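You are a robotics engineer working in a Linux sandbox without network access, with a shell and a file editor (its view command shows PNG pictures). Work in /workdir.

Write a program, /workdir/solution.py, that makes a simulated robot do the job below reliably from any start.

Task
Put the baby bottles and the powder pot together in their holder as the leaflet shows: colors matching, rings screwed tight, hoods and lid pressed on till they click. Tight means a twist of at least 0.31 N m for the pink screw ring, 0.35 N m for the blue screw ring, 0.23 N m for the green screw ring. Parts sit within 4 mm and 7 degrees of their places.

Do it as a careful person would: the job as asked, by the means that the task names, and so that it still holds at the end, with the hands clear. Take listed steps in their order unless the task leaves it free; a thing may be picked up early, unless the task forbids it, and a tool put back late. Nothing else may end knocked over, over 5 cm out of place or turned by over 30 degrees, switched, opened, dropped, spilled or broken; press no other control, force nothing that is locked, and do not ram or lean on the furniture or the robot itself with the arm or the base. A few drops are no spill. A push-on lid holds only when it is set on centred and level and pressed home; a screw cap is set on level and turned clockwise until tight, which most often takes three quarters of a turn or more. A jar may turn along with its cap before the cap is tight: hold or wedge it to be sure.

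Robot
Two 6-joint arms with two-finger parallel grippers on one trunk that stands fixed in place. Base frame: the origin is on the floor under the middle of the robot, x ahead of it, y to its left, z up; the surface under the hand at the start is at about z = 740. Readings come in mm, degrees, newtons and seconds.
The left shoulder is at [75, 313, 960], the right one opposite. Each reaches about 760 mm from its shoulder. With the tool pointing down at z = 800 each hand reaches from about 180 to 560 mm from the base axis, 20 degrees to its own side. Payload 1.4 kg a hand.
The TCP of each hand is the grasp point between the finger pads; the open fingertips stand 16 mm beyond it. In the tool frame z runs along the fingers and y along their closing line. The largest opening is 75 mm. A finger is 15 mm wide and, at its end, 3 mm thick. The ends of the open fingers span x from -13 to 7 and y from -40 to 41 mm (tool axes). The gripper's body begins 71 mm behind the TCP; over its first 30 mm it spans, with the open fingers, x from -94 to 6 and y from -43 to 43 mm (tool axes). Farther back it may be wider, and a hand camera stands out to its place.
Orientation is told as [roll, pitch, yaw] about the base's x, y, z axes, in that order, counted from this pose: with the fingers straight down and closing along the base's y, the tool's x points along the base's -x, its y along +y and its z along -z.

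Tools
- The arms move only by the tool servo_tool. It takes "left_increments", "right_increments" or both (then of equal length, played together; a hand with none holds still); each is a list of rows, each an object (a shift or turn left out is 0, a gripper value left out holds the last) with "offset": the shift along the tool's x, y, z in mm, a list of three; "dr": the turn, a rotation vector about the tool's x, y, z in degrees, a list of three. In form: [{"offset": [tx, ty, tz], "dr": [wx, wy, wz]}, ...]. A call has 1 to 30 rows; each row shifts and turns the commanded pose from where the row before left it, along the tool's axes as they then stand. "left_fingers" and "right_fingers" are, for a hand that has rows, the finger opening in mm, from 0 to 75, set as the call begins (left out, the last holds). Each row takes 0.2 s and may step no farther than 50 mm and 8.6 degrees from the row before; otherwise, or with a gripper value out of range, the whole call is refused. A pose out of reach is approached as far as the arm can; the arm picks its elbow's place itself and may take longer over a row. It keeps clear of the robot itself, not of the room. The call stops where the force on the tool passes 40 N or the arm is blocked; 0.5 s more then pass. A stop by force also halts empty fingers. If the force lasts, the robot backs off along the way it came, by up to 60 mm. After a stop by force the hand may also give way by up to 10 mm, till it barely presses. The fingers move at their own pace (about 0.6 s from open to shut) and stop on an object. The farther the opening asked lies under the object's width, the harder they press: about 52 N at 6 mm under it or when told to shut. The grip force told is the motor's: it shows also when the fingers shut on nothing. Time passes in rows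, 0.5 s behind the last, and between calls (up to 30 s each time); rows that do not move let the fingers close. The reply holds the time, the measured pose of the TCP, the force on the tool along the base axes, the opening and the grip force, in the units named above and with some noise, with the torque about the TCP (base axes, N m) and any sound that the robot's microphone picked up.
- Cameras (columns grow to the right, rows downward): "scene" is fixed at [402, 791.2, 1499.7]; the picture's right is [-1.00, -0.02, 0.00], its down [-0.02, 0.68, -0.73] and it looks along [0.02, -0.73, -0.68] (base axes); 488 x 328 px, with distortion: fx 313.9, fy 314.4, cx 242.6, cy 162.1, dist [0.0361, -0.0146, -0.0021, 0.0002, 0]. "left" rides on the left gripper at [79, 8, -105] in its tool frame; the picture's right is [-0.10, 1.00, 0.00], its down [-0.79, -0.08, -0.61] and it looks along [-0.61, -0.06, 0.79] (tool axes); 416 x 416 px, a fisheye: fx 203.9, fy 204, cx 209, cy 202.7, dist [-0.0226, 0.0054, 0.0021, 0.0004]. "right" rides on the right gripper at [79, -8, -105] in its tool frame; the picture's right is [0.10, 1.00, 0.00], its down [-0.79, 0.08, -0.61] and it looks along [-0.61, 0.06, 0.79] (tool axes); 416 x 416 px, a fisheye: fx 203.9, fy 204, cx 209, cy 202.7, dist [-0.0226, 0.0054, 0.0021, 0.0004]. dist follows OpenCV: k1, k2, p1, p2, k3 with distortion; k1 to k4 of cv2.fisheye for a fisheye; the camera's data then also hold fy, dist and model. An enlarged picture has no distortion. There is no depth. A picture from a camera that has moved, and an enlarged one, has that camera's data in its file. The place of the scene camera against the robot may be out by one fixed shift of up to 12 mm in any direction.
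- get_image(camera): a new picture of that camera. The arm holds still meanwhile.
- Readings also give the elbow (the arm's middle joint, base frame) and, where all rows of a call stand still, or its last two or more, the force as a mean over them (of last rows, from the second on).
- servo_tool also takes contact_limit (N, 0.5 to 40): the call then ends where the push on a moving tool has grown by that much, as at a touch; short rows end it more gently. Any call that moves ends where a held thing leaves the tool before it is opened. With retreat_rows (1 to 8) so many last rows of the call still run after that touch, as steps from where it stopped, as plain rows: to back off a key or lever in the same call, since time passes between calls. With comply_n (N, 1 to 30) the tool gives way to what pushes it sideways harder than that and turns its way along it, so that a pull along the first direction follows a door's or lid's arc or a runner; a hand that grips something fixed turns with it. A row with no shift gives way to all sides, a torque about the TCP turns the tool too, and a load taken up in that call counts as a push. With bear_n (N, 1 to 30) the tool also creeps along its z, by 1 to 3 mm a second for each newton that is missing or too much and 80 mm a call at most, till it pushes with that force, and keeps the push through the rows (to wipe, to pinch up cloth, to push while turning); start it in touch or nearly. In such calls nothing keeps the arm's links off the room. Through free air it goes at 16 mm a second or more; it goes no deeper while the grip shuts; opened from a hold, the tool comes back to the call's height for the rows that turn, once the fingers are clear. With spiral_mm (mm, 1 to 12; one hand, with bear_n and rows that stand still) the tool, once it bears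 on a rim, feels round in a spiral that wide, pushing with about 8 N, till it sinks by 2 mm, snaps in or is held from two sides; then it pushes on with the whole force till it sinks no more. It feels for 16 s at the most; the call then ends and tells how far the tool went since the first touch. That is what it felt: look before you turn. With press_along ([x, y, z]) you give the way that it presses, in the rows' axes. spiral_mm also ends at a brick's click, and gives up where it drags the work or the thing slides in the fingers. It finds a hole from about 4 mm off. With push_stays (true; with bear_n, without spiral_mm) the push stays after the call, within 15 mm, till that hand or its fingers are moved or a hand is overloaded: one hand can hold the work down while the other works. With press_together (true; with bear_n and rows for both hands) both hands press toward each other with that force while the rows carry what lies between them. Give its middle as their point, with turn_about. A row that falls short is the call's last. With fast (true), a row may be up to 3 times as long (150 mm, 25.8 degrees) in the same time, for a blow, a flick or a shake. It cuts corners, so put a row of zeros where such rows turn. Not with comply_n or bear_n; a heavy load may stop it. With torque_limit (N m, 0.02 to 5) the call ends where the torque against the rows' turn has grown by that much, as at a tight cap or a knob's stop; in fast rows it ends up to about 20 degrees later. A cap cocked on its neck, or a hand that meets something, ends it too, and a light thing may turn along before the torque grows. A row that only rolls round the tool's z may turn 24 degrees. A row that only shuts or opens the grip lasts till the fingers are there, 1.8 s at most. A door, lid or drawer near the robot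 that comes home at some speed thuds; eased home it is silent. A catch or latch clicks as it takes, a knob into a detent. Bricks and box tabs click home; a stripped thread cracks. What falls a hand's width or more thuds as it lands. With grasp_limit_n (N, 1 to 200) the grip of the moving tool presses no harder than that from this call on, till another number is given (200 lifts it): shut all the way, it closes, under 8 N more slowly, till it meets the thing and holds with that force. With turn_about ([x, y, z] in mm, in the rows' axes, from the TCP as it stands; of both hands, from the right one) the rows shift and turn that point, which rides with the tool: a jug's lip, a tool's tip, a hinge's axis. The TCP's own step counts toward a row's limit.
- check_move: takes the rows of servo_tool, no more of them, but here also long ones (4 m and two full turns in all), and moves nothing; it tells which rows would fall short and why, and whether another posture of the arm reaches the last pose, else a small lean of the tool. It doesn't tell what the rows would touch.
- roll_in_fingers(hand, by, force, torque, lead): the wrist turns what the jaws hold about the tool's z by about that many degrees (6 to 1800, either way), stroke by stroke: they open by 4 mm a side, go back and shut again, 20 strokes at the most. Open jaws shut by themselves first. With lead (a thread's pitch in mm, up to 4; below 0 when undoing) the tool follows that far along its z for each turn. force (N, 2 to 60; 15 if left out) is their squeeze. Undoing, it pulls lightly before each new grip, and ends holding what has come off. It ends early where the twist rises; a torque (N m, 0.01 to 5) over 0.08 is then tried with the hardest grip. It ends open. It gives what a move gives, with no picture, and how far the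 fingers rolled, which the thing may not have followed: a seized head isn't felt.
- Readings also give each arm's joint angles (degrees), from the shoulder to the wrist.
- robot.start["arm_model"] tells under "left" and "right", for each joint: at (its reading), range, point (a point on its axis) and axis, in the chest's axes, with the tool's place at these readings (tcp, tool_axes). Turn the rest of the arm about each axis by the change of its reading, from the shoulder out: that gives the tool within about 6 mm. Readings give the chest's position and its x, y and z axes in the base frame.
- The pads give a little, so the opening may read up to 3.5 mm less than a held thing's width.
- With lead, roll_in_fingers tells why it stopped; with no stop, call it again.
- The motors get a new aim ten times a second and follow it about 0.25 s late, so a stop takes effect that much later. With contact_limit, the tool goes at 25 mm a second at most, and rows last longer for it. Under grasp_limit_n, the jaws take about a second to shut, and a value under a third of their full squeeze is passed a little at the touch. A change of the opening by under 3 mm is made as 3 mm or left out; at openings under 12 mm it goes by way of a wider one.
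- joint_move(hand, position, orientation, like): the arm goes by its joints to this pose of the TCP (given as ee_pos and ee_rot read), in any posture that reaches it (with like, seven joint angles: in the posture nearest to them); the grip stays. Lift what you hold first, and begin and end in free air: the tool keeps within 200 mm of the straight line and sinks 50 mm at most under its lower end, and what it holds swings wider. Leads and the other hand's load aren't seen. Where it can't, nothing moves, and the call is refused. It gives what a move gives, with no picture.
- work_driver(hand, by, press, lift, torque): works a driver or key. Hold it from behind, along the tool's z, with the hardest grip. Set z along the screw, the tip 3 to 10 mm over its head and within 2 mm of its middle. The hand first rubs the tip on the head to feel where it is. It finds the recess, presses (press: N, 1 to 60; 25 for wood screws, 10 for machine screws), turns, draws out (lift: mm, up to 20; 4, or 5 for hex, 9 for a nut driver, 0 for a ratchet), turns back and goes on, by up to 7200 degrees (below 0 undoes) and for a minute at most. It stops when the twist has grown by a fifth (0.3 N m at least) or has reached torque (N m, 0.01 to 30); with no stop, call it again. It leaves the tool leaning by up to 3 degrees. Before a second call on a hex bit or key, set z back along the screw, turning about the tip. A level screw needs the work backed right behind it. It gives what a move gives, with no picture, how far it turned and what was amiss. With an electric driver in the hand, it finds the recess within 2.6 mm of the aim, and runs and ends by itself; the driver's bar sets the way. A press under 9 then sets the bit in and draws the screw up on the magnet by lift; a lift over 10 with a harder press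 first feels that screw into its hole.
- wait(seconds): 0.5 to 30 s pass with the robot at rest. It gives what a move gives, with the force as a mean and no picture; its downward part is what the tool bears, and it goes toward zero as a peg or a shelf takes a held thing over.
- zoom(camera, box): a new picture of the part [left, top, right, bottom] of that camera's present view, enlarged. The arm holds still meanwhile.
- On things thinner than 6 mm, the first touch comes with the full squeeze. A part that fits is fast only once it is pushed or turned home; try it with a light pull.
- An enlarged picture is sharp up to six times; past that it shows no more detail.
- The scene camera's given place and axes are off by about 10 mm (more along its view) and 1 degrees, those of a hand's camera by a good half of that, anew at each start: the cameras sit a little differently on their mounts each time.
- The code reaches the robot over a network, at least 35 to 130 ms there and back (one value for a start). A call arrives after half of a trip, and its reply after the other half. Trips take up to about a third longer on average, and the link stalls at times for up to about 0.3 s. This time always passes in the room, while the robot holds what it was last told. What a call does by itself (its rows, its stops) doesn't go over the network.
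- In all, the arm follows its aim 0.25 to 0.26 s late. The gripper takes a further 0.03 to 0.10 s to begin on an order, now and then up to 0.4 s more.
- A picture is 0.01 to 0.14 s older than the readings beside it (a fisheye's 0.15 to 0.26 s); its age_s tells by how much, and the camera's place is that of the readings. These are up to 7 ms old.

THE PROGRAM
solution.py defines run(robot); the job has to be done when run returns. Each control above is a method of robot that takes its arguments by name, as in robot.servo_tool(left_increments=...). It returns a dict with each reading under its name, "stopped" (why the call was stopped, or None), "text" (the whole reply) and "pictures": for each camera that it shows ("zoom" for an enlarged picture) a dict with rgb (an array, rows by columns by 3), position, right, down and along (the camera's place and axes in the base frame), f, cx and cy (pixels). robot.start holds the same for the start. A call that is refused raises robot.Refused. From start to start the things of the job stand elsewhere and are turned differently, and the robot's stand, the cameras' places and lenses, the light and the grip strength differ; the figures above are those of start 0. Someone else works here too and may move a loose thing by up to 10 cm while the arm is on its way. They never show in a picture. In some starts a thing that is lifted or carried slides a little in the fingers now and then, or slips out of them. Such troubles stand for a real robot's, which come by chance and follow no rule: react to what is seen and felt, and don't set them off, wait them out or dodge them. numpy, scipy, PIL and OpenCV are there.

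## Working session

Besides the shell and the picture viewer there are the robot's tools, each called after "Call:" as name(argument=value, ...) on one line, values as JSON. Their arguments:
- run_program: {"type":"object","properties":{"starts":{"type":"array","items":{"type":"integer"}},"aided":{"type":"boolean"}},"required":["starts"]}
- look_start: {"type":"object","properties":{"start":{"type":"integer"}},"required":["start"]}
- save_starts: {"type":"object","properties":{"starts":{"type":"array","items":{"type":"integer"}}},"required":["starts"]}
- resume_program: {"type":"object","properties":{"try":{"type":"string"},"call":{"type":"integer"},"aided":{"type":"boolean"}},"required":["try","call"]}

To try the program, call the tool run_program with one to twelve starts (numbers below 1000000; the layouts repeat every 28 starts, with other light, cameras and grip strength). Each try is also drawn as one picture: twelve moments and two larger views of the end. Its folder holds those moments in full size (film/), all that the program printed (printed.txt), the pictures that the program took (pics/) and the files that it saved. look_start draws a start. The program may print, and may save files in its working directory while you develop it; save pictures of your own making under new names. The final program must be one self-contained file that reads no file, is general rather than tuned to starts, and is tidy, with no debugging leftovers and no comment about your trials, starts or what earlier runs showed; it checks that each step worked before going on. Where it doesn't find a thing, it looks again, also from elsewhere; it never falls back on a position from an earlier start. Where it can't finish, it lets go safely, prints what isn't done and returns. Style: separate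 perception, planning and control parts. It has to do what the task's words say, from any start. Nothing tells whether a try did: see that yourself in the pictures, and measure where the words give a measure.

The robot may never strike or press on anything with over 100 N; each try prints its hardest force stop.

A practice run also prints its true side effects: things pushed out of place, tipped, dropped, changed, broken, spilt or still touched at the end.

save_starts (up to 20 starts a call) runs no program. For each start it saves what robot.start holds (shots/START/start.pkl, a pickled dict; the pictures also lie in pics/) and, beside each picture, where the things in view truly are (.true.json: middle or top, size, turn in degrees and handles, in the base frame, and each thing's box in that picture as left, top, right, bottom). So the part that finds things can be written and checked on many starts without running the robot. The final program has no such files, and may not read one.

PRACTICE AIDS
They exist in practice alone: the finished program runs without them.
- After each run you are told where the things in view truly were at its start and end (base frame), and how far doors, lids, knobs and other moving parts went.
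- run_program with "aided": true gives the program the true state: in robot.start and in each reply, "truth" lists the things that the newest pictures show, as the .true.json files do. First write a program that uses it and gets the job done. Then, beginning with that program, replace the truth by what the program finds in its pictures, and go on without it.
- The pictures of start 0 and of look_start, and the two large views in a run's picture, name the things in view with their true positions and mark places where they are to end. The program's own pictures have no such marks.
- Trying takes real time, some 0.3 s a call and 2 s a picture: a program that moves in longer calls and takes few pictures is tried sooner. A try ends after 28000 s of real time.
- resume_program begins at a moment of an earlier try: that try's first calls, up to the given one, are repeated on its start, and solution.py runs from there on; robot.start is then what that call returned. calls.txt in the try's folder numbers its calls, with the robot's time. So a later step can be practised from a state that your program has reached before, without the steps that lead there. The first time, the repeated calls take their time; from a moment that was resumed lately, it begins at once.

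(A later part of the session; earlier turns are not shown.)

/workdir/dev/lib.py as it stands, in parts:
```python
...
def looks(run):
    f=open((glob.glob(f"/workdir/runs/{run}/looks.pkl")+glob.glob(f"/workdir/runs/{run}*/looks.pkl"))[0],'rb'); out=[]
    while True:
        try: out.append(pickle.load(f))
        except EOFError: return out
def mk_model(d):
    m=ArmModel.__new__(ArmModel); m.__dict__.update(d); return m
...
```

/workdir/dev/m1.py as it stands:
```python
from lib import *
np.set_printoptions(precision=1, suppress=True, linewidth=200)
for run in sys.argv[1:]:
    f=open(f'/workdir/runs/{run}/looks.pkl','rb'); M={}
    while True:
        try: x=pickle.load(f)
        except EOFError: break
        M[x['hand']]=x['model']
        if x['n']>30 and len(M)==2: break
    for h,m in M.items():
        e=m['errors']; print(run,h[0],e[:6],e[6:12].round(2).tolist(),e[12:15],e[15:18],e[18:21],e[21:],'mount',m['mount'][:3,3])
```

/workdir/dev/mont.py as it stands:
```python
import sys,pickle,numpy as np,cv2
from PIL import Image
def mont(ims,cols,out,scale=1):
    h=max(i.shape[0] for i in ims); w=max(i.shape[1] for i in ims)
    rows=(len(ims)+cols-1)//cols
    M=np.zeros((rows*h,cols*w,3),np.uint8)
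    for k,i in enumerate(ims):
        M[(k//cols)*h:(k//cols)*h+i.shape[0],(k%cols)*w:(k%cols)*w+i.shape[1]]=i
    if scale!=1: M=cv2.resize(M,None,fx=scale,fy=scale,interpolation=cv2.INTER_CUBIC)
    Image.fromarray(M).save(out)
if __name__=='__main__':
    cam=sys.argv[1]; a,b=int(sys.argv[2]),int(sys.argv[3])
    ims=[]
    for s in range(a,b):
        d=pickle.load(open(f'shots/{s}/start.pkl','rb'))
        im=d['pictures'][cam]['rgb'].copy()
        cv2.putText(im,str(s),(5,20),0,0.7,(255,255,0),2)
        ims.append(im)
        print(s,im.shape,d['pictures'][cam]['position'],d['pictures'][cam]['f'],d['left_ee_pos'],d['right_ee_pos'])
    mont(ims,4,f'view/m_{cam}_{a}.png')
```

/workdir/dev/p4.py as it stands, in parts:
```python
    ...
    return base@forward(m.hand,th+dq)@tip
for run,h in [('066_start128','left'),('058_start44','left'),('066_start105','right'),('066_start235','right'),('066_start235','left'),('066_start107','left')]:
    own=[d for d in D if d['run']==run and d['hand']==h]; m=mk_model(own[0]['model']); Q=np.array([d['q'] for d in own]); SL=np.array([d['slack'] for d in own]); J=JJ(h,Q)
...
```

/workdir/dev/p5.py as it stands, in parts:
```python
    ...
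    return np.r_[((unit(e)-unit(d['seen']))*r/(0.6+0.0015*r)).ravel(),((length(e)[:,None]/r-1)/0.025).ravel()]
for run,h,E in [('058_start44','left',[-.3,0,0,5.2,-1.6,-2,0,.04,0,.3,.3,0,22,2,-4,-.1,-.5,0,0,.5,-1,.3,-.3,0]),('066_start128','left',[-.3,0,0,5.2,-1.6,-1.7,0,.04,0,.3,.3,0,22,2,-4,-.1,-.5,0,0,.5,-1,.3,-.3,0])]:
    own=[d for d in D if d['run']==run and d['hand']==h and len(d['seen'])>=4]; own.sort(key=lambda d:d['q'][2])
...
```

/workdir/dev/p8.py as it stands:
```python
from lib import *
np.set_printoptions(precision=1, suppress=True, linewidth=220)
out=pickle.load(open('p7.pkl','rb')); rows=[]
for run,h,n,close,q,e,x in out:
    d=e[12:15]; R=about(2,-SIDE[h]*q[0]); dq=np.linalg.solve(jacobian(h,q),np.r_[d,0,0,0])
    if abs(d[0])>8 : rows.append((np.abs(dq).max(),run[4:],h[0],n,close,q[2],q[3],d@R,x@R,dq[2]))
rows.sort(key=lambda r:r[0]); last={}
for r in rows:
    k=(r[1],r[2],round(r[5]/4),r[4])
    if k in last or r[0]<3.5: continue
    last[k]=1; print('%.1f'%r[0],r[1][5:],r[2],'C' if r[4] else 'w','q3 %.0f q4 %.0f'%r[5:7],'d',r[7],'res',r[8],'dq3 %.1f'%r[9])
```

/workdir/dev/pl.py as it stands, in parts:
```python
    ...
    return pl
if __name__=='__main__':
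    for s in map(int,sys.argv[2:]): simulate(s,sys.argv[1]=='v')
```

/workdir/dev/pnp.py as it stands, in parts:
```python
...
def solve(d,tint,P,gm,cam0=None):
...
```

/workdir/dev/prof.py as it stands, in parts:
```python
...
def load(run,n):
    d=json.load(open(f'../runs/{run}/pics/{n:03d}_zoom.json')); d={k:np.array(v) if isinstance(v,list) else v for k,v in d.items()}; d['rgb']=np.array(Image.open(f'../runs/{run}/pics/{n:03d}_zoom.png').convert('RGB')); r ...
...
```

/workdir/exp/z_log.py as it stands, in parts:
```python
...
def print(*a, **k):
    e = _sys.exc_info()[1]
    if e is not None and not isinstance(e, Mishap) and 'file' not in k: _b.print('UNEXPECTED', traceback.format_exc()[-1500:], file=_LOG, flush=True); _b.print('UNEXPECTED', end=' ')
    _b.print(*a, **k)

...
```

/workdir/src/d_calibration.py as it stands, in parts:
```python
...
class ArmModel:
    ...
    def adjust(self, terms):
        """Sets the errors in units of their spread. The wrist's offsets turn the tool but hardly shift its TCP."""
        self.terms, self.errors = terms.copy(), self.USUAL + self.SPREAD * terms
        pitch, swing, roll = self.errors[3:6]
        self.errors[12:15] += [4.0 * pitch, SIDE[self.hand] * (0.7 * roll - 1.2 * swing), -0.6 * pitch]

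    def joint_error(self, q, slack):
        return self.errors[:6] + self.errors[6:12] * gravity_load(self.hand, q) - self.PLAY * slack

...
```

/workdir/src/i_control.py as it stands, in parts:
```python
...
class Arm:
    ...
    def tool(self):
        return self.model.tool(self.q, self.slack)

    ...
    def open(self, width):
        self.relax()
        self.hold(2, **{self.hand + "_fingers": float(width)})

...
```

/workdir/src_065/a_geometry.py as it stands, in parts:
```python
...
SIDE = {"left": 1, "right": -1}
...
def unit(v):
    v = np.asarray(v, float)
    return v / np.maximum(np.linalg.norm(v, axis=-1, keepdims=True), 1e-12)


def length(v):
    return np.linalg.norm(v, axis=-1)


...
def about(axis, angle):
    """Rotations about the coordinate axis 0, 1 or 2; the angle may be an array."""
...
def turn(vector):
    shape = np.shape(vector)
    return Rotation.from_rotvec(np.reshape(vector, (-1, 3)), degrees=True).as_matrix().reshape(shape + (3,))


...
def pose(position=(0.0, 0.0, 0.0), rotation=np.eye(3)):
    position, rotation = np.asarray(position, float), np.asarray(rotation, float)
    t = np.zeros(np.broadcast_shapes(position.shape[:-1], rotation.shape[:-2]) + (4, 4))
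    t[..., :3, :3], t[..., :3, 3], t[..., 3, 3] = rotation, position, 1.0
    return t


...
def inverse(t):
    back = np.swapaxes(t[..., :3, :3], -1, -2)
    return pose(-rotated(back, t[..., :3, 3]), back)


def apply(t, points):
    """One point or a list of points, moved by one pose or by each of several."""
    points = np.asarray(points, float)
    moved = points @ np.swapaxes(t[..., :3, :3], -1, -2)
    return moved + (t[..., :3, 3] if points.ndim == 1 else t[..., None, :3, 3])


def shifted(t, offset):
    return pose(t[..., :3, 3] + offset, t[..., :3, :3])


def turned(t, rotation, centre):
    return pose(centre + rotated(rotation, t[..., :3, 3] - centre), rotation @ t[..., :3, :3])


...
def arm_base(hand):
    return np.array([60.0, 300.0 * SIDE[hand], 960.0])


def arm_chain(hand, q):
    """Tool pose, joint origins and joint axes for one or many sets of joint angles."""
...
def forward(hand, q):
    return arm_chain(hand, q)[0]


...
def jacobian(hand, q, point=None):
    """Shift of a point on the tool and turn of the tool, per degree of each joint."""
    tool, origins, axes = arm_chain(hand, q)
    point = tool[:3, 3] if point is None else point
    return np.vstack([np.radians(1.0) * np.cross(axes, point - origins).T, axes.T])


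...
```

Call:
run_program(starts=[4], aided=true)

```text
start 4: the program ran to its end; ended at 29 s after 16 calls; force stops 0; side effects: none; picture: runs/071_start4/film.png
truly, at the start (base frame, mm): bottle holder middle [477.0, -186.0, 757.0], turned -91.0 degrees; pink baby bottle middle [608.0, 154.0, 796.0], turned -29.0 degrees; vent tube middle [564.0, -143.0, 752.0], turned 174.0 degrees; rubber teat middle [379.0, -110.0, 758.0], turned -137.0 degrees; blue baby bottle middle [638.0, -23.0, 796.0], turned -93.0 degrees; vent tube middle [394.0, -298.0, 752.0], turned -165.0 degrees; rubber teat middle [370.0, -428.0, 758.0], turned 66.0 degrees; green baby bottle middle [610.0, -211.0, 796.0], turned -175.0 degrees; vent tube middle [642.0, -580.0, 752.0], turned -95.0 degrees; rubber teat middle [370.0, -345.0, 758.0], turned -73.0 degrees; milk powder pot middle [333.0, -9.0, 770.0], turned 114.0 degrees; pink screw ring middle [623.0, -392.0, 751.0], turned -37.0 degrees; pink bottle hood middle [477.0, 99.0, 762.0], turned 62.0 degrees; blue screw ring middle [366.0, -532.0, 751.0], turned -170.0 degrees; blue bottle hood middle [540.0, 236.0, 762.0], turned 172.0 degrees; green screw ring middle [305.0, -274.0, 751.0], turned 86.0 degrees
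truly, at the end (base frame, mm): bottle holder middle [477.0, -186.0, 757.0], turned -91.0 degrees; pink baby bottle middle [608.0, 154.0, 796.0], turned -29.0 degrees; vent tube middle [564.0, -143.0, 752.0], turned 174.0 degrees; rubber teat middle [379.0, -110.0, 758.0], turned -137.0 degrees; blue baby bottle middle [638.0, -23.0, 796.0], turned -93.0 degrees; vent tube middle [394.0, -298.0, 752.0], turned -165.0 degrees; rubber teat middle [370.0, -428.0, 758.0], turned 66.0 degrees; green baby bottle middle [610.0, -211.0, 796.0], turned -175.0 degrees; vent tube middle [642.0, -580.0, 752.0], turned -95.0 degrees; rubber teat middle [370.0, -345.0, 758.0], turned -73.0 degrees; milk powder pot middle [333.0, -9.0, 770.0], turned 114.0 degrees; pink screw ring middle [623.0, -392.0, 751.0], turned -37.0 degrees; pink bottle hood middle [477.0, 99.0, 762.0], turned 62.0 degrees; blue screw ring middle [366.0, -532.0, 751.0], turned -170.0 degrees; blue bottle hood middle [540.0, 236.0, 762.0], turned 172.0 degrees; green screw ring middle [305.0, -274.0, 751.0], turned 86.0 degrees
e: 14.4', "left joints allow a turn about the tool's z of: [30.0, -200.0]"]
None [ 76.5  42.3  60.4  70.9  97.6 -77.9] [ 76.8  41.6  60.   70.9  98.4 -77.5] {'stopped': None, 'time': 15.6} ['left_elbow', "left joints allow a turn about the tool's z of"] ['time: 15.6', "left joints allow a turn about the tool's z of: [40.0, -200.0]"]
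None [ 79.   41.4  62.   70.7  97.9 -75.4] [ 79.2  40.5  61.8  70.6  98.7 -75. ] {'stopped': None, 'time': 16.8} ['left_elbow', "left joints allow a turn about the tool's z of"] ['time: 16.8', "left joints allow a turn about the tool's z of: [40.0, -200.0]"]
None [ 77.1  41.3  60.8  70.5  97.9 -77. ] [ 76.8  41.6  60.   70.9  98.4 -77.5] {'stopped': None, 'time': 18.1} ['left_elbow', "left joints allow a turn about the tool's z of"] ['time: 18.1', "left joints allow a turn about the tool's z of: [40.0, -200.0]"]
None [ 74.5  42.1  58.4  70.7  97.9 -79.5] [ 74.4  43.   57.6  71.5  98.  -79.9] {'stopped': None, 'time': 19.3} ['left_elbow', "left joints allow a turn about the tool's z of"] ['time: 19.3', "left joints allow a turn about the tool's z of: [30.0, -200.0]"]
None [29.3 32.8 22.6 82.8 89.7 -0.4] [29.  32.8 22.6 82.8 89.1 -0.2] {'stopped': None, 'time': 25.5} ['left_elbow', "left joints allow a turn about the tool's z of"] ['time: 25.5', "left joints allow a turn about the tool's z of: [120.0, -120.0]"]
None [29.3 32.8 22.6 82.8 89.7 -0.4] [27.6 32.8 22.6 82.8 88.3 -1.3] {'stopped': None, 'time': 26.3} ['left hand out of reach, approached as far as the arm can', "left joints allow a turn about the tool's z of"] ['time: 26.3', 'left hand out of reach, approached as far as the arm can: row 1 (row 1: joint 4 at its end (1 is at the shoulder); short by 22.0 mm and 0.0 degrees)', "left joints allow a turn about the tool's z of: [120.0, -120.0]"]
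None [28.9 34.3 20.8 82.6 89.6 -0.4] [26.3 34.3 20.8 82.6 87.5 -2.3] {'stopped': None, 'time': 27.1} ['left hand out of reach, approached as far as the arm can', "left joints allow a turn about the tool's z of"] ['time: 27.1', 'left hand out of reach, approached as far as the arm can: row 1 (row 1: joint 4 at its end (1 is at the shoulder); short by 16.0 mm and 0.0 degrees)', "left joints allow a turn about the tool's z of: [120.0, -120.0]"]
None [29.9 25.4 38.2 81.7 89.7  0.5] [27.6 25.4 38.2 81.7 88.3 -1.3] {'stopped': None, 'time': 28.5} ['left_elbow', "left joints allow a turn about the tool's z of"] ['time: 28.5', "left joints allow a turn about the tool's z of: [120.0, -120.0]"]
```

```bash
cd /workdir/dev; cat lk.py | head -30; OMP_NUM_THREADS=1 python3 lk.py 068_start124 96 97 98 99 100 101; OMP_NUM_THREADS=1 python3 m1.py 068_start124; grep -n "judge\|DESC\|take " ../runs/068_start124/log.txt | sed 's/  */ /g' | cut -c1-190 | sed -n 1,70p | grep -v "take ->" | grep -A2 "take R"
```

```text
import sys; sys.path.insert(0,'/workdir/dev')
from lib import *
# usage: lk.py run n n n ...   (raw pictures with the model's parts drawn in; suffix r = raw only)
L=looks(sys.argv[1]); ims=[]
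for a in sys.argv[2:]:
    n=int(a.rstrip('r')); x=[l for l in L if l['n']==n][0]; pic,P=revive(x)
    k=480/pic.rgb.shape[1]
    im=draw(pic,[] if a.endswith('r') else [p for p in P if length(p.centre-pic.eye)<420],k=k,others=P)
    cv2.putText(im,a,(4,14),0,0.5,(255,255,0)); ims.append(im[:480,:480])
while len(ims)%3 and len(ims)>3: ims.append(0*ims[0])
rows=[np.hstack(ims[i:i+3]) for i in range(0,len(ims),3)]
Image.fromarray(np.vstack(rows)).save('/workdir/view/a.png')
068_start124 l [-0.2  0.   0.3  0.   0.   0. ] [0.0, 0.04, 0.0, 0.32, 0.2, 0.0] [ 1.   0.  -2.3] [-0.1 -0.7  0. ] [-0.5  0.3 -1. ] [ 0.  -0.3  0. ] mount [  84.7    9.3 -107.4]
068_start124 r [ 0.2  0.2  0.1 -5.8 -1.1 -0.2] [0.0, 0.05, -0.01, 0.28, 0.21, 0.0] [-22.1  -2.2   1.4] [-0.2 -0.6  0. ] [-0.6  0.8 -0.9] [-0.3 -0.2 -0. ] mount [  74.9  -12.6 -103.5]
3: 44.9 #39 take R Carry(right blue hood@[356.2 72.6 770. ]/0 lean 7 -> rest [ 374. -236. 770.] lean 7 cost 0.7)
5: 82.8 #45 ~ judge pic23 Sight 0.63 blue hood@[347.6 75.6 773. ]/0 d[-0.7 -0. 3. ] [blue bottle hood [356.0, 71.0, 762.0] yaw -30.0 tilt 0 z[740.0, 785.0]]
6: 82.8 #45 ~ judge pic23 Sight 0.61 blue hood@[347.5 75.3 773.4]/0 d[-0.1 -0.3 0.4] [blue bottle hood [356.0, 71.0, 762.0] yaw -30.0 tilt 0 z[740.0, 785.0]]
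--
21: 107.0 #59 take R Carry(right blue ring@[ 399.7 -108. 755. ]/0 lean 0 -> rest [ 440. -302. 755.] lean 0 cost 0.3)
22: 114.0 #63 ~ judge pic27 Sight 0.83 blue ring@[ 399.4 -106.5 754.5]/0 d[-0.3 1.5 -0.5] [blue screw ring [399.0, -110.0, 751.0] yaw -48.0 tilt 0 z[740.0, 761.0]]
24: 118.7 #65 DESC [-1. 1. 0.6] q3 80 droop [ 0. 0.2 -0.2 -0. 0.1 -0.2] calls 2 grace 0.0
34: 135.0 #76 take R Carry(right blue well@[ 561.4 -196.6 768. ]/0 lean 35 -> rest [353. -40. 768.] lean 35 cost 6.2)
36: 138.8 #80 ~ judge pic31 Sight 0.83 blue well@[ 564.2 -197.1 765.6]/0 d[ 1. 0.7 -2.4] [bottle holder [564.0, -160.0, 757.0] yaw 84.0 tilt 0 z[740.0, 774.0]]
38: 143.3 #82 DESC [ 0.8 -1. -0.7] q3 86 droop [ 0. 0. -0.4 0. -0.1 -0.2] calls 2 grace 0.0
--
181: 379.7 #238 take R Carry(right teal vent@[ 424.4 -396.7 757.2]/80 lean -22 -> seat [349. -41. 862.] lean 58 cost 4.9)
182: 397.2 #244 ~ judge pic88 Sight 0.95 teal vent@[ 422.8 -396.5 758.9]/82 d[-1.7 0.2 1.8] [vent tube [405.0, -366.0, 752.0] yaw 27.0 tilt 81 z[723.0, 781.0]]
184: 401.8 #246 DESC [-0.7 -0.6 0.3] q3 64 droop [ 0.2 0.4 -0.4 0.1 -0. 0.1] calls 2 grace 0.0
212: 427.1 #264 take R Carry(right teal vent@[ 664.5 -350.4 756.8]/80 SPARE lean 0 -> rest [484. -83. 757.] lean -6 cost 5.5)
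213: 439.9 #268 ~ judge pic97 Sight 0.43 teal vent@[ 662.9 -351.4 758.7]/82 d[-1.6 -1. 1.9] [vent tube [678.0, -389.0, 752.0] yaw -157.0 tilt 81 z[720.0, 784.0]]
214: 439.9 #268 ~ judge pic97 Sight 0.83 teal vent@[ 657.5 -339.3 764.5]/83 d[-5.4 12.1 5.8] [vent tube [678.0, -389.0, 752.0] yaw -157.0 tilt 81 z[720.0, 784.0]]
--
222: 461.8 #281 take R Carry(right teal vent@[ 664.5 -350.4 756.8]/80 SPARE lean 44 -> rest [ 551. -302. 757.] lean 44 cost 5.9)
223: 475.8 #285 ~ judge pic99 Sight 0.75 teal vent@[ 654.3 -342.1 767. ]/82 d[-10.2 8.2 10.2] [vent tube [678.0, -390.0, 752.0] yaw -149.0 tilt 81 z[719.0, 784.0]]
224: 475.8 #285 ~ judge pic99 Sight 0.89 teal vent@[ 654.4 -342.6 766.9]/82 d[ 0.1 -0.4 -0.1] [vent tube [678.0, -390.0, 752.0] yaw -149.0 tilt 81 z[719.0, 784.0]]
--
231: 489.7 #292 take R Carry(right teal vent@[ 664.5 -350.4 756.8]/80 SPARE lean 53 -> rest [ 551. -302. 757.] lean 54 cost 6.8)
233: 499.6 #296 ~ judge pic101 Sight 0.96 teal vent@[ 653.5 -346.4 764.2]/82 d[-1.4 1.2 7.4] [vent tube [675.0, -391.0, 752.0] yaw -151.0 tilt 81 z[720.0, 783.0]]
235: 504.9 #298 DESC [ 0.4 -0.9 1.1] q3 72 droop [ 0.2 0.1 -0.3 -0.4 0.1 0.1] calls 2 grace 0.0
240: 511.8 #301 take R Carry(right teal vent@[ 653.5 -346.4 756.8]/82 lean -31 -> seat [350. 39. 862.] lean 50 cost 4.4)
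241: 519.0 #305 ~ judge pic103 Sight 0.00 teal vent@[ 653. -345.6 756.8]/82 d[-0.6 0.9 0. ] [vent tube [630.0, -460.0, 756.0] yaw 51.0 tilt 88 z[737.0, 776.0]]
242: 519.0 #305 ~ judge pic103 Sight 0.00 teal vent@[ 651.7 -345.3 756.1]/82 d[-1.3 0.3 -0.7] [vent tube [630.0, -460.0, 756.0] yaw 51.0 tilt 88 z[737.0, 776.0]]
--
250: 566.4 #339 take R Carry(right teal vent@[ 661.3 -481.3 757.1]/86 lean 38 -> rest [ 528. -257. 757.] lean 44 cost 6.3)
254: 593.9 #342 take R Carry(right teal vent@[ 701.7 -506.7 757.2]/82 SPARE lean 40 -> rest [484. -83. 757.] lean 42 cost 6.1)
255: 604.7 #346 ~ judge pic126 Sight 0.54 teal vent@[ 719.8 -511.7 763.4]/84 d[18. -5. 6.2] [vent tube [698.0, -510.0, 752.0] yaw 22.0 tilt 81 z[723.0, 781.0]]
256: 604.7 #346 ~ judge pic126 Sight 0.86 teal vent@[ 722.8 -514.3 769.2]/81 d[ 3. -2.7 5.8] [vent tube [698.0, -510.0, 752.0] yaw 22.0 tilt 81 z[723.0, 781.0]]
259: 604.7 #346 take R Carry(right teal vent@[ 722.8 -514.3 757.2]/81 SPARE lean 46 -> rest [484. -83. 757.] lean 47 cost 7.0)
260: 621.7 #350 ~ judge pic128 Sight 0.78 teal vent@[ 724.5 -516.4 765.7]/84 d[ 1.7 -2.1 8.5] [vent tube [698.0, -510.0, 752.0] yaw 22.0 tilt 81 z[723.0, 781.0]]
261: 621.7 #350 ~ judge pic128 Sight 0.82 teal vent@[ 723.1 -515.7 766.4]/82 d[-1.4 0.7 0.7] [vent tube [698.0, -510.0, 752.0] yaw 22.0 tilt 81 z[723.0, 781.0]]
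```

View /workdir/view/a.png

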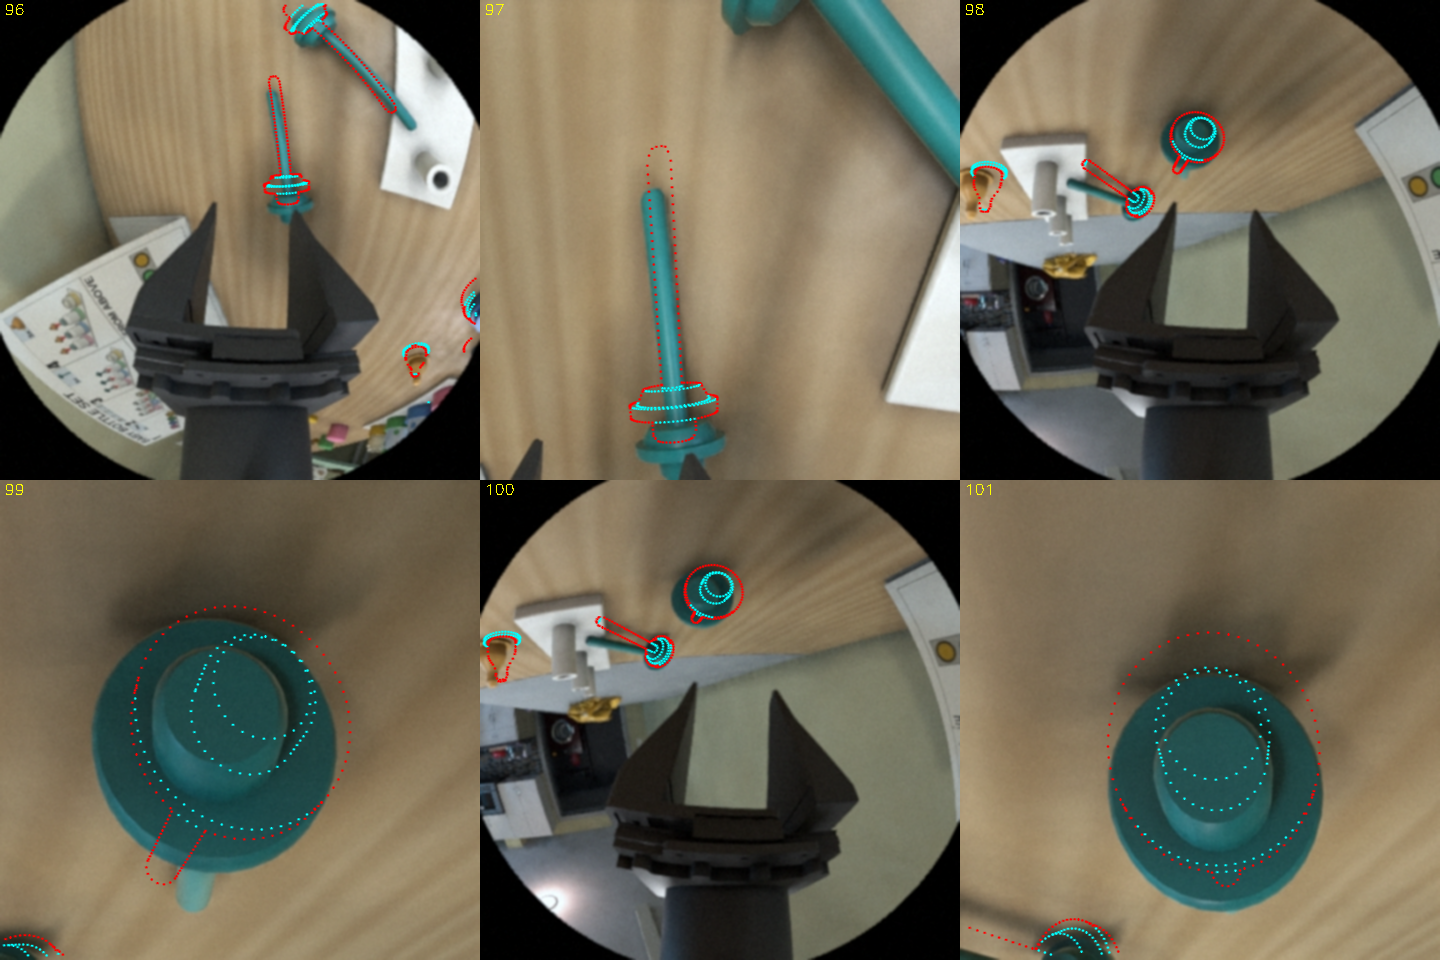

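```bash
cd /workdir/dev; cat p6.py; cat > l3.py <<'E'
from lib import *
np.set_printoptions(precision=1, suppress=True, linewidth=220)
L=looks(sys.argv[1])
for x in L:
    if x['n'] in map(int,sys.argv[2:]):
        m=mk_model(x['model']); print(x['n'],x['hand'],x['q'],x['slack'],m.tool(x['q'],x['slack'])[:3,3],'J-1d',np.linalg.solve(jacobian(x['hand'],x['q']),np.r_[m.errors[12:15],0,0,0]))
E
OMP_NUM_THREADS=1 python3 l3.py 068_start124 23 27 31 88 97 99 101 126 128; OMP_NUM_THREADS=1 python3 p8.py | tail -45
```

```text
from lib import *
import re
# close-up sightings with true places, in the camera's frame
out=[]
for folder in sorted(glob.glob('/workdir/runs/05[4-8]_*')+glob.glob('/workdir/runs/06[0-6]_*')):
    run=folder.split('/')[-1]
    if not os.path.exists(folder+'/looks.pkl'): continue
    f=open(folder+'/looks.pkl','rb'); L=[]
    while True:
        try: x=pickle.load(f); x['data'].pop('rgb'); L.append(x)
        except EOFError: break
    seen={}
    for l in open(folder+'/log.txt'):
        m=re.search(r'judge pic(\d+) Sight ([\d.]+) (\w+) (\w+)@\[([^\]]*)\]/(\d+) d\[[^\]]*\] \[([^\[]*) \[([^\]]*)\] yaw \S+ tilt (\S+) z\[([^\]]*)\]',l)
        if not m: continue
        n,sc,col,kind=int(m[1]),float(m[2]),m[3],m[4]
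        if kind not in('ring','hood','lid','pot','bottle') or sc<0.7 or int(m[6])>3 or kind not in m[7] or float(m[9])>2: continue
        c=np.array(m[5].split(),float); t=np.array(m[8].split(','),float); z0=float(m[10].split(',')[0])
        t=np.r_[t[:2],z0]+SHAPES[kind].centre
        if length(c-t)>35: continue
        if n not in seen or sc>seen[n]['score']:
            x=L[n]; mo=mk_model(x['model']); cam=mo.tool(x['q'],x['slack'])@mo.mount
            seen[n]=dict(run=run,n=n,score=sc,kind=kind,seen=apply(inverse(cam),c)[None],true=t[None],q=x['q'],slack=x['slack'],hand=x['hand'],model=x['model'])
    out+=list(seen.values())
pickle.dump(out,open('p6.pkl','wb')); print(len(out))
23 right [49.8 60.4 46.5 70.9 90.4  0. ] [ 1.  1. -1. -1. -1.  1.] [353.2  73.1 830. ] J-1d [ 1.8 -6.4 11.9 -5.5  0.1  1.8]
27 right [25.5 46.4 76.1 63.4 90.9 25.7] [ 1.  1. -1.  1.  1.  1.] [ 400.1 -108.4  821.4] J-1d [ 1.  -5.   8.6 -3.6 -0.1  1. ]
31 right [ 13.5  44.8  84.6  22.9 102.2  16.4] [ 1.  1.  1. -1.  1.  1.] [ 557.3 -198.1  816.2] J-1d [ 0.4 -4.7  8.1 -3.4  0.2  0.3]
88 right [-25.7  57.8  63.7  78.6  71.4  29.7] [ 1.  1. -1. -1. -1.  1.] [ 424.8 -403.2  818.9] J-1d [-1.4 -5.1  9.5 -4.   0.5 -1.4]
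97 right [ -0.   69.3  38.5  50.6  93.4 -85.7] [-1.  1. -1.  1. -1. -1.] [ 661.2 -349.1  821.6] J-1d [ -0.2 -11.5  22.4 -11.   -0.1  -0.2]
99 right [  2.   71.3  36.2  47.2 126.5  62. ] [ 1.  1. -1. -1.  1.  1.] [ 663.  -344.6  819.3] J-1d [ -0.1 -12.7  25.  -12.4  -0.1  -0.2]
101 right [  4.5  66.9  47.9  34.2 137.6  60.9] [ 1.  1. -1. -1.  1.  1.] [ 665.  -347.4  828.5] J-1d [-0.  -8.5 16.6 -8.1 -0.  -0.1]
126 right [-16.1  72.2  35.5  36.3  96.3  20.8] [-1.   0.9  1.  -1.  -1.  -1. ] [ 665.  -478.6  815.6] J-1d [ -0.8 -12.1  24.  -11.9  -0.5  -0.7]
128 right [-16.5  72.4  39.5  26.5  95.5  17.7] [-1.  1.  1. -1. -1. -1.] [ 680.5 -486.6  809.7] J-1d [ -0.8 -10.3  20.4 -10.1  -0.6  -0.6]
10.3 86 r w q3 45 q4 68 d [-12.    4.1  -3.6] res [-6.   0.4 -1.3] dq3 10.3
10.4 123 r w q3 40 q4 80 d [15.7  0.3 -3.4] res [-1.7 -0.2  0.5] dq3 -10.4
10.7 128 l w q3 37 q4 73 d [12.8 19.5 -5.7] res [-4.6 -7.2 -1.9] dq3 -10.7
10.7 128 l C q3 37 q4 73 d [12.8 19.5 -5.7] res [-6.8 -7.1  3.8] dq3 -10.7
10.8 101 l w q3 41 q4 80 d [-16.2  -0.9   2.6] res [ 0.5  1.6 -2.3] dq3 10.8
10.8 92 r C q3 40 q4 64 d [13.8 -4.6 -6.1] res [-7.4  1.3  1.7] dq3 -10.8
10.9 44 l w q3 38 q4 72 d [13.3 19.6 -5.9] res [-5.  -7.5 -0.6] dq3 -10.9
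10.9 44 l C q3 38 q4 72 d [13.3 19.6 -5.9] res [-5.6 -7.4 -0.3] dq3 -10.9
11.3 93 l w q3 35 q4 70 d [-10.6   9.2   1.1] res [ 2.5 -2.  -0.1] dq3 11.3
11.7 94 l C q3 40 q4 33 d [11.7 -5.1  2.2] res [-3.4 -1.9 -1.9] dq3 -11.7
11.8 97 r C q3 41 q4 24 d [-12.7  -3.    0.4] res [ 2.4 -1.9 -3.8] dq3 11.8
11.9 101 l C q3 47 q4 24 d [-16.2  -1.7   2.6] res [ 2.2  1.9 -2.4] dq3 11.9
11.9 86 r w q3 39 q4 81 d [-12.3  -3.2  -3.6] res [-1.   4.1 -0.3] dq3 11.9
12.0 97 l w q3 40 q4 80 d [17.8  1.5 -3. ] res [-8.   0.1 -0.9] dq3 -12.0
12.1 95 l C q3 34 q4 30 d [-9.9  1.   0.9] res [ 2.1  1.6 -1.1] dq3 12.1
12.5 101 l C q3 43 q4 74 d [-15.8  -3.9   2.6] res [ 3.6  2.  -2.8] dq3 12.5
12.8 235 l w q3 33 q4 47 d [-10.   -1.5  -0. ] res [ 2.6  4.3 -2.5] dq3 12.8
12.8 235 l C q3 33 q4 47 d [-10.   -1.5  -0. ] res [ 2.5  3.1 -1.7] dq3 12.8
13.0 95 l w q3 32 q4 48 d [-9.8 -1.4  0.9] res [ 2.5  3.6 -2.7] dq3 13.0
13.3 93 r C q3 43 q4 37 d [15.6 -8.2 -1.9] res [-5.9  3.  -0.9] dq3 -13.3
14.2 68 r w q3 44 q4 72 d [-17.   16.    0.2] res [ 4.3 -8.3 -2.8] dq3 14.2
14.5 128 l w q3 40 q4 80 d [23.2  2.1 -5.7] res [-13.5  -2.   -0.8] dq3 -14.5
15.0 97 r C q3 34 q4 36 d [-12.2   4.7   0.4] res [ 1.9 -5.3 -4.3] dq3 15.0
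15.3 94 l w q3 34 q4 69 d [12.4 -3.1  2.2] res [-5.8 -0.4 -0.2] dq3 -15.3
15.3 94 l C q3 34 q4 69 d [12.4 -3.1  2.2] res [-6.8 -0.9 -2.2] dq3 -15.3
15.7 101 l w q3 32 q4 80 d [-12.4 -10.5   2.6] res [ 3.2  7.2 -5.3] dq3 15.7
15.9 101 l C q3 39 q4 32 d [-16.1  -1.8   2.6] res [ 4.   2.9 -4.1] dq3 15.9
16.1 97 l C q3 38 q4 37 d [16.   7.8 -3. ] res [-9.7 -5.8 -4.6] dq3 -16.1
16.2 98 r C q3 33 q4 55 d [-12.4   1.7  -1.3] res [ 3.   0.9 -5.7] dq3 16.2
17.8 68 r w q3 40 q4 80 d [-23.2  -2.8   0.2] res [ 9.6 -5.9 -5.1] dq3 17.8
18.1 128 l C q3 42 q4 39 d [22.8  4.9 -5.7] res [-18.9  -6.3   6.6] dq3 -18.1
18.2 68 r w q3 46 q4 60 d [-23.3   1.9   0.2] res [ 9.5 -8.2 -5.1] dq3 18.2
18.5 82 l C q3 22 q4 57 d [ 8.1 -2.1 -5.9] res [-7.5 -4.3 -1.3] dq3 -18.5
20.3 235 r C q3 31 q4 14 d [14.2  2.  -5.7] res [-9.7  8.2 -3.3] dq3 -20.3
21.0 128 l C q3 40 q4 67 d [23.2 -1.2 -5.7] res [-16.   -2.5   1.7] dq3 -21.0
24.3 97 l w q3 28 q4 74 d [15.   9.6 -3. ] res [-11.8  -7.7  -3.6] dq3 -24.3
24.3 97 l C q3 28 q4 74 d [15.   9.6 -3. ] res [-12.8  -7.9  -2.8] dq3 -24.3
27.5 128 l C q3 29 q4 81 d [18.1 14.7 -5.7] res [-13.6 -13.9   0.8] dq3 -27.5
28.9 67 r C q3 27 q4 16 d [15.5  0.4 -4.6] res [-13.2   6.8  -5. ] dq3 -28.9
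30.7 235 r C q3 26 q4 8 d [14.2  2.2 -5.7] res [-12.3  11.6  -3.5] dq3 -30.7
31.9 123 r C q3 26 q4 5 d [15.7 -0.  -3.4] res [-13.6   6.8  -3.5] dq3 -31.9
33.2 123 r C q3 26 q4 6 d [15.7 -0.  -3.4] res [-14.    6.1  -3.5] dq3 -33.2
36.5 67 r C q3 25 q4 7 d [15.5  0.6 -4.6] res [-15.1   7.7  -4.3] dq3 -36.5
49.9 123 r C q3 22 q4 19 d [15.7 -0.3 -3.4] res [-14.7   8.1  -4.4] dq3 -49.9
64.6 128 l C q3 21 q4 77 d [18.5 14.1 -5.7] res [-17.1 -15.1   0.4] dq3 -64.6
```

```bash
cd /workdir/dev; export OMP_NUM_THREADS=1; sed -i "s#glob.glob('/workdir/runs/06\[0-6\]_\*')#glob.glob('/workdir/runs/06[0-8]_*')#" p6.py; (OUT=p1d.pkl python3 p1.py 068_start124 068_start156 068_start263 068_start116 > /dev/null &  OUT=p1e.pkl python3 p1.py 068_start115 068_start117 068_start119 068_start132 >/dev/null; python3 p6.py; wait); ls -la p1?.pkl
```

```text
586
-rw-r--r-- 1 agent agent 209790 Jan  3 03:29 p1a.pkl
-rw-r--r-- 1 agent agent 234453 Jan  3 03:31 p1b.pkl
-rw-r--r-- 1 agent agent 240763 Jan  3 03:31 p1c.pkl
-rw-r--r-- 1 agent agent 107233 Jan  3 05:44 p1d.pkl
-rw-r--r-- 1 agent agent 102452 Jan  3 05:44 p1e.pkl
```

```bash
cd /workdir/dev; cat > p12.py <<'E'
from lib import *
np.set_printoptions(precision=1, suppress=True, linewidth=220)
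D=sum([pickle.load(open(f,'rb')) for f in ('p1a.pkl','p1b.pkl','p1c.pkl','p1d.pkl','p1e.pkl','p6.pkl')],[])
def resid(cam,d):
    e=apply(inverse(cam),d['true']); r=length(d['seen'])[:,None]
    return np.r_[((unit(e)-unit(d['seen']))*r/(0.6+0.0015*r)).ravel(),((length(e)[:,None]/r-1)/0.025).ravel()]
def soft(r,c=2.5): return np.sign(r)*c*np.sqrt(np.log1p((r/c)**2))
def jac(h,q):
    T,o,a=arm_chain(h,q); return np.concatenate([np.radians(1.)*np.cross(a,T[...,None,:3,3]-o),a],-1).swapaxes(-1,-2)
def tool(m,Q,SL,var,L):
    e=m.errors; base=turned(pose(),turn(e[15:18]),arm_base(m.hand)); tip=pose(e[18:21],turn(e[21:24]))
    th=Q+m.joint_error(Q,SL); d=e[12:15]
    if var=='0': return shifted(base@forward(m.hand,th)@tip,d)
    J=jac(m.hand,th if 'o' in var else Q); dq=np.linalg.solve(J,np.r_[d,0,0,0]*np.ones((len(Q),1))[...,None].swapaxes(1,2).swapaxes(1,2).reshape(len(Q),1).repeat(1,1)) if 0 else np.linalg.solve(J,np.broadcast_to(np.r_[d,0,0,0],(len(Q),6))[...,None])[...,0]
    if var[0]=='A': dq=dq*np.minimum(1,L/np.abs(dq).max(1))[:,None]
    if var[0]=='B': dq=np.clip(dq,-L,L)
    if var[0]=='C': dq=dq*np.minimum(1,L/length(dq))[:,None]
    if var[0]=='T': n=np.abs(dq).max(1)+1e-9; dq=dq*(L*np.tanh(n/L)/n)[:,None]
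    if var[0]=='S':   # constant shift, scaled
        return shifted(base@forward(m.hand,th)@tip,d*np.minimum(1,L/np.abs(dq).max(1))[:,None])
    return base@forward(m.hand,th+dq)@tip
def fit(run,h,var,L,x0=None):
    own=[d for d in D if d['run']==run and d['hand']==h]; m=mk_model(own[0]['model']); Q=np.array([d['q'] for d in own]); SL=np.array([d['slack'] for d in own])
    def f(x):
        m.adjust(x); C=tool(m,Q,SL,var,L)@m.mount
        return np.r_[soft(np.concatenate([resid(c,d) for c,d in zip(C,own)])),x]
    r=least_squares(f,np.zeros(24) if x0 is None else x0,ftol=1e-4); f(r.x); return r.cost,r.x,m,own
ARMS=[('068_start124','right'),('066_start128','left'),('068_start156','left'),('058_start68','right'),('061_start97','left'),('061_start101','left'),('061_start93','right'),('066_start235','right'),('068_start263','right'),('061_start94','left'),('061_start98','right'),('060_start92','right')]
if __name__=='__main__':
    X={}
    for spec in sys.argv[1:]:
        var,L=spec.split(':'); L=float(L); cs=[]
        for a in ARMS:
            c,x,m,own=fit(*a,var,L,X.get(a)); X[a]=x; cs.append(c)
        print(spec,'%.0f'%sum(cs),np.round(cs).astype(int),flush=True)
E
export OMP_NUM_THREADS=1; (timeout 560 python3 p12.py 0:0 A:8 A:10 B:8 C:11 T:12 > p12a.txt 2>&1 & timeout 560 python3 p12.py S:8 S:10 Ao:8 A:6 Bo:8 C:8 > p12b.txt 2>&1; wait); cat p12a.txt p12b.txt
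```

```text
0:0 1678 [113 433 159 189 157 111  16  64  98 179  68  91]
A:8 989 [ 87 142  73 118  43  93   9  67  89 132  75  63]
A:10 1011 [ 94 138  85 127  38  94  10  62  87 133  70  71]
B:8 1956 [153 357 237 274 189 156  16  98 146 149 108  73]
C:11 979 [ 88 139  71 121  40  93   9  64  87 131  72  65]
T:12 1144 [ 96 204 101 133  58  94  10  69  96 138  71  74]
S:8 1031 [104 148  74 133  38  97  10  61  85 134  81  66]
S:10 1074 [105 153  97 139  37  95  12  57  84 139  75  80]
Ao:8 1041 [109 147  76 132  41  94  11  67  90 132  77  64]
A:6 1154 [105 175  97 137  58  98   9  79  99 143  87  66]
Bo:8 1930 [166 355 240 287 129 157  16  98 148 153 109  72]
C:8 1124 [101 180  97 128  55  97   9  75  95 138  83  65]
```

```bash
cd /workdir/dev; cat > p13.py <<'E'
from p12 import *
var,L=sys.argv[1].split(':'); L=float(L)
for a in ARMS:
    c,x,m,own=fit(*a,var,L); e=m.errors; last={}
    print(a,e[:6],e[12:15],'%.0f'%c)
    for d in own:
        dq=np.linalg.solve(jacobian(a[1],d['q']),np.r_[e[12:15],0,0,0])
        if np.abs(dq).max()<7 or ('kind' not in d and len(d['seen'])<3): continue
        k=(round(d['q'][2]/5),round(d['q'][3]/15),'kind' in d)
        if k in last: continue
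        last[k]=1; cam=tool(m,d['q'][None],d['slack'][None],var,L)[0]@m.mount
        r=least_squares(lambda x: resid(shifted(cam,x),d),np.zeros(3)).x
        print('     ','C' if 'kind' in d else 'w',d['n'],'q3 %.0f q4 %.0f dq %.0f'%(d['q'][2],d['q'][3],dq[2]),r@about(2,-SIDE[a[1]]*d['q'][0]))
E
export OMP_NUM_THREADS=1; (timeout 560 python3 p12.py A:8.6 C:11.5 C:12.5 Co:11.5 Ao:9.5 > p12a.txt 2>&1 & timeout 560 python3 p13.py A:8.6 > p12b.txt 2>&1; wait); cat p12a.txt p12b.txt
```

```text
A:8.6 978 [ 87 138  70 121  40  92   9  64  88 131  73  64]
C:11.5 982 [ 89 137  71 124  39  93  10  63  87 131  71  67]
C:12.5 1001 [ 94 139  75 127  38  95  10  62  87 134  70  71]
Co:11.5 1047 [107 147  82 139  39  94  11  63  90 133  73  69]
Ao:9.5 1052 [108 147  83 141  39  94  11  62  90 133  73  70]
('068_start124', 'right') [-0.1  0.5  0.5 -6.2 -1.1 -0.2] [-24.5  -1.8   3. ] 87
      w 9 q3 63 q4 66 dq 8 [ 0.2 -0.1 -0.7]
      w 22 q3 46 q4 71 dq 13 [-0.6 -2.1 -0.9]
      w 30 q3 85 q4 23 dq 9 [-0.1  0.8  0.5]
      w 42 q3 62 q4 66 dq 9 [2.1 0.  0.4]
      C 27 q3 76 q4 63 dq 9 [ 0.4 -1.   0.3]
('066_start128', 'left') [-0.  -0.1  0.4  5.7 -1.5 -1.7] [24.4  3.1 -3.4] 138
      w 12 q3 40 q4 80 dq -17 [-1.2  0.2 -2.1]
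      w 14 q3 67 q4 64 dq -8 [-0.3  0.5 -0.3]
      w 30 q3 37 q4 73 dq -12 [ 0.2 -1.1 -1.2]
      w 50 q3 61 q4 68 dq -10 [1.  2.1 1.3]
      w 60 q3 71 q4 64 dq -8 [ 1.8 -0.2 -0.4]
      C 31 q3 37 q4 73 dq -12 [-1.9 -1.   3.5]
      C 51 q3 61 q4 68 dq -10 [-0.3  0.8  0.6]
      C 59 q3 76 q4 61 dq -9 [ 0.4 -0.4  1.1]
      C 67 q3 42 q4 39 dq -20 [-5.3 -1.4  4.2]
      C 279 q3 29 q4 81 dq -29 [ 0.3 -1.8 -2. ]
      C 280 q3 21 q4 77 dq -66 [ 0.4 -0.6 -3.2]
      C 294 q3 40 q4 67 dq -23 [-0.7 -1.6 -1.3]
('068_start156', 'left') [-0.1 -0.1  0.6  5.2 -1.6 -2. ] [24.7  4.4 -2.1] 70
      w 12 q3 66 q4 66 dq -9 [-0.3  0.8  0.3]
      w 26 q3 41 q4 72 dq -10 [-0.9  0.   0.1]
      C 27 q3 41 q4 72 dq -10 [-0.7 -0.3  1.8]
      C 50 q3 76 q4 61 dq -9 [ 0.6 -0.8  1.7]
      C 58 q3 38 q4 43 dq -23 [-1.4 -2.7  0.2]
      C 59 q3 35 q4 39 dq -28 [-1.2 -3.1 -0.7]
      C 196 q3 71 q4 38 dq -10 [ 0.4 -0.5 -0.8]
      C 221 q3 46 q4 64 dq -19 [-0.3 -0.2 -0.3]
('058_start68', 'right') [-0.4  0.5 -0.1 -6.1 -1.4 -0.3] [-24.1  -0.6   4.3] 121
      w 9 q3 63 q4 66 dq 8 [-0.8  1.  -0.3]
      w 13 q3 40 q4 80 dq 16 [-1.1 -4.8 -1.5]
      w 22 q3 76 q4 64 dq 9 [ 0.8 -0.5  0.8]
      w 26 q3 44 q4 72 dq 12 [-0.1 -1.2  0. ]
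      w 34 q3 46 q4 60 dq 18 [-0.7 -4.8 -2. ]
      C 23 q3 76 q4 64 dq 9 [ 1.1 -0.7  0.3]
('061_start97', 'left') [0.4 0.3 0.4 3.9 1.8 4.9] [19.7  1.3  1. ] 40
      w 12 q3 40 q4 80 dq -16 [-0.2  1.3  1.3]
      w 14 q3 66 q4 64 dq -8 [-0.4  0.4  1.2]
      w 16 q3 62 q4 66 dq -7 [-1.4  0.3  3.4]
      w 47 q3 53 q4 72 dq -9 [1.6 1.  0.4]
      w 53 q3 28 q4 74 dq -30 [-0.1 -0.3 -1.8]
      C 54 q3 28 q4 74 dq -30 [-1.1 -0.4 -1.3]
      C 186 q3 58 q4 61 dq -11 [ 2.1  0.8 -1.3]
      C 207 q3 38 q4 37 dq -19 [ 1.5 -0.3 -2.2]
('061_start101', 'left') [ 0.2  0.2  0.5 -4.3  1.2  0.3] [-16.4  -1.7   4.4] 92
      w 12 q3 41 q4 80 dq 10 [-0.2  0.7 -0.3]
      w 57 q3 43 q4 32 dq 8 [ 1.  -1.4  0.9]
      w 81 q3 32 q4 80 dq 14 [ 0.   1.9 -1.4]
      C 34 q3 39 q4 32 dq 16 [-1.5  0.9 -1.1]
      C 56 q3 47 q4 24 dq 12 [-0.4  0.3 -0.2]
      C 80 q3 43 q4 74 dq 12 [ 0.7  0.2 -0.8]
('061_start93', 'right') [-0.2 -0.   0.3  3.7 -1.5 -0.7] [17.3 -2.1 -3.3] 9
      C 167 q3 43 q4 37 dq -13 [ 1.1  0.3 -1.7]
('066_start235', 'right') [-0.8  0.6  0.4  2.8 -2.5 -5.5] [14.7  1.5 -3.6] 64
      w 13 q3 40 q4 80 dq -9 [ 0.3 -0.2  0.4]
      w 32 q3 46 q4 54 dq -9 [ 1.  -0.1  0.9]
      C 168 q3 51 q4 65 dq -10 [-0.2  0.2  0.3]
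      C 189 q3 31 q4 14 dq -21 [ 0.6  7.1 -4.4]
      C 190 q3 26 q4 8 dq -32 [-0.1 10.8 -5.3]
('068_start263', 'right') [-0.9  0.4  0.3  2.8 -2.6 -5.5] [15.9  1.1 -1.1] 88
      w 158 q3 56 q4 78 dq -7 [ 1.4 -0.2 -0.2]
      C 157 q3 58 q4 60 dq -9 [ 0.5 -0.4  0.3]
      C 178 q3 23 q4 18 dq -43 [ 1.5 11.1 -3.1]
      C 181 q3 20 q4 10 dq -65 [ 0.3 10.3 -3.4]
('061_start94', 'left') [-0.1  0.7  0.3  2.3  0.2 -2.2] [12.3 -3.3  0.2] 131
      w 12 q3 41 q4 80 dq -9 [-0.5  1.6  0.9]
      w 26 q3 53 q4 73 dq -7 [-1.3 -0.4 -0.2]
      w 33 q3 38 q4 43 dq -13 [-0.7  0.2  0.4]
      w 57 q3 34 q4 69 dq -15 [ 0.3 -0.5  0.6]
      w 96 q3 54 q4 62 dq -8 [ 0.6 -0.2  1.5]
      w 138 q3 45 q4 80 dq -9 [ 3.6 -2.8  0.8]
      C 27 q3 53 q4 73 dq -7 [-0.9 -1.3 -0. ]
      C 34 q3 38 q4 43 dq -13 [-1.1 -0.5 -0.9]
      C 58 q3 34 q4 69 dq -15 [-0.6 -0.9 -1.6]
      C 191 q3 40 q4 33 dq -12 [ 1.1 -1.5 -1.3]
('061_start98', 'right') [ 0.4  0.2  0.8 -3.7  1.3 -2.6] [-11.2   3.4   0.2] 73
      w 13 q3 40 q4 80 dq 9 [-0.5  0.2  0.9]
      C 208 q3 33 q4 55 dq 15 [-0.5  1.1 -5.2]
('060_start92', 'right') [ 0.6 -0.   0.7  2.9  1.8  0.2] [15.5  2.7 -3.3] 64
      w 13 q3 40 q4 80 dq -10 [-1.1 -1.2  2.5]
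      w 91 q3 59 q4 76 dq -7 [ 0.8 -0.2 -0.7]
      w 146 q3 49 q4 77 dq -9 [0.8 0.2 0.5]
      C 51 q3 40 q4 64 dq -13 [-1.9 -0.2  1.9]
```

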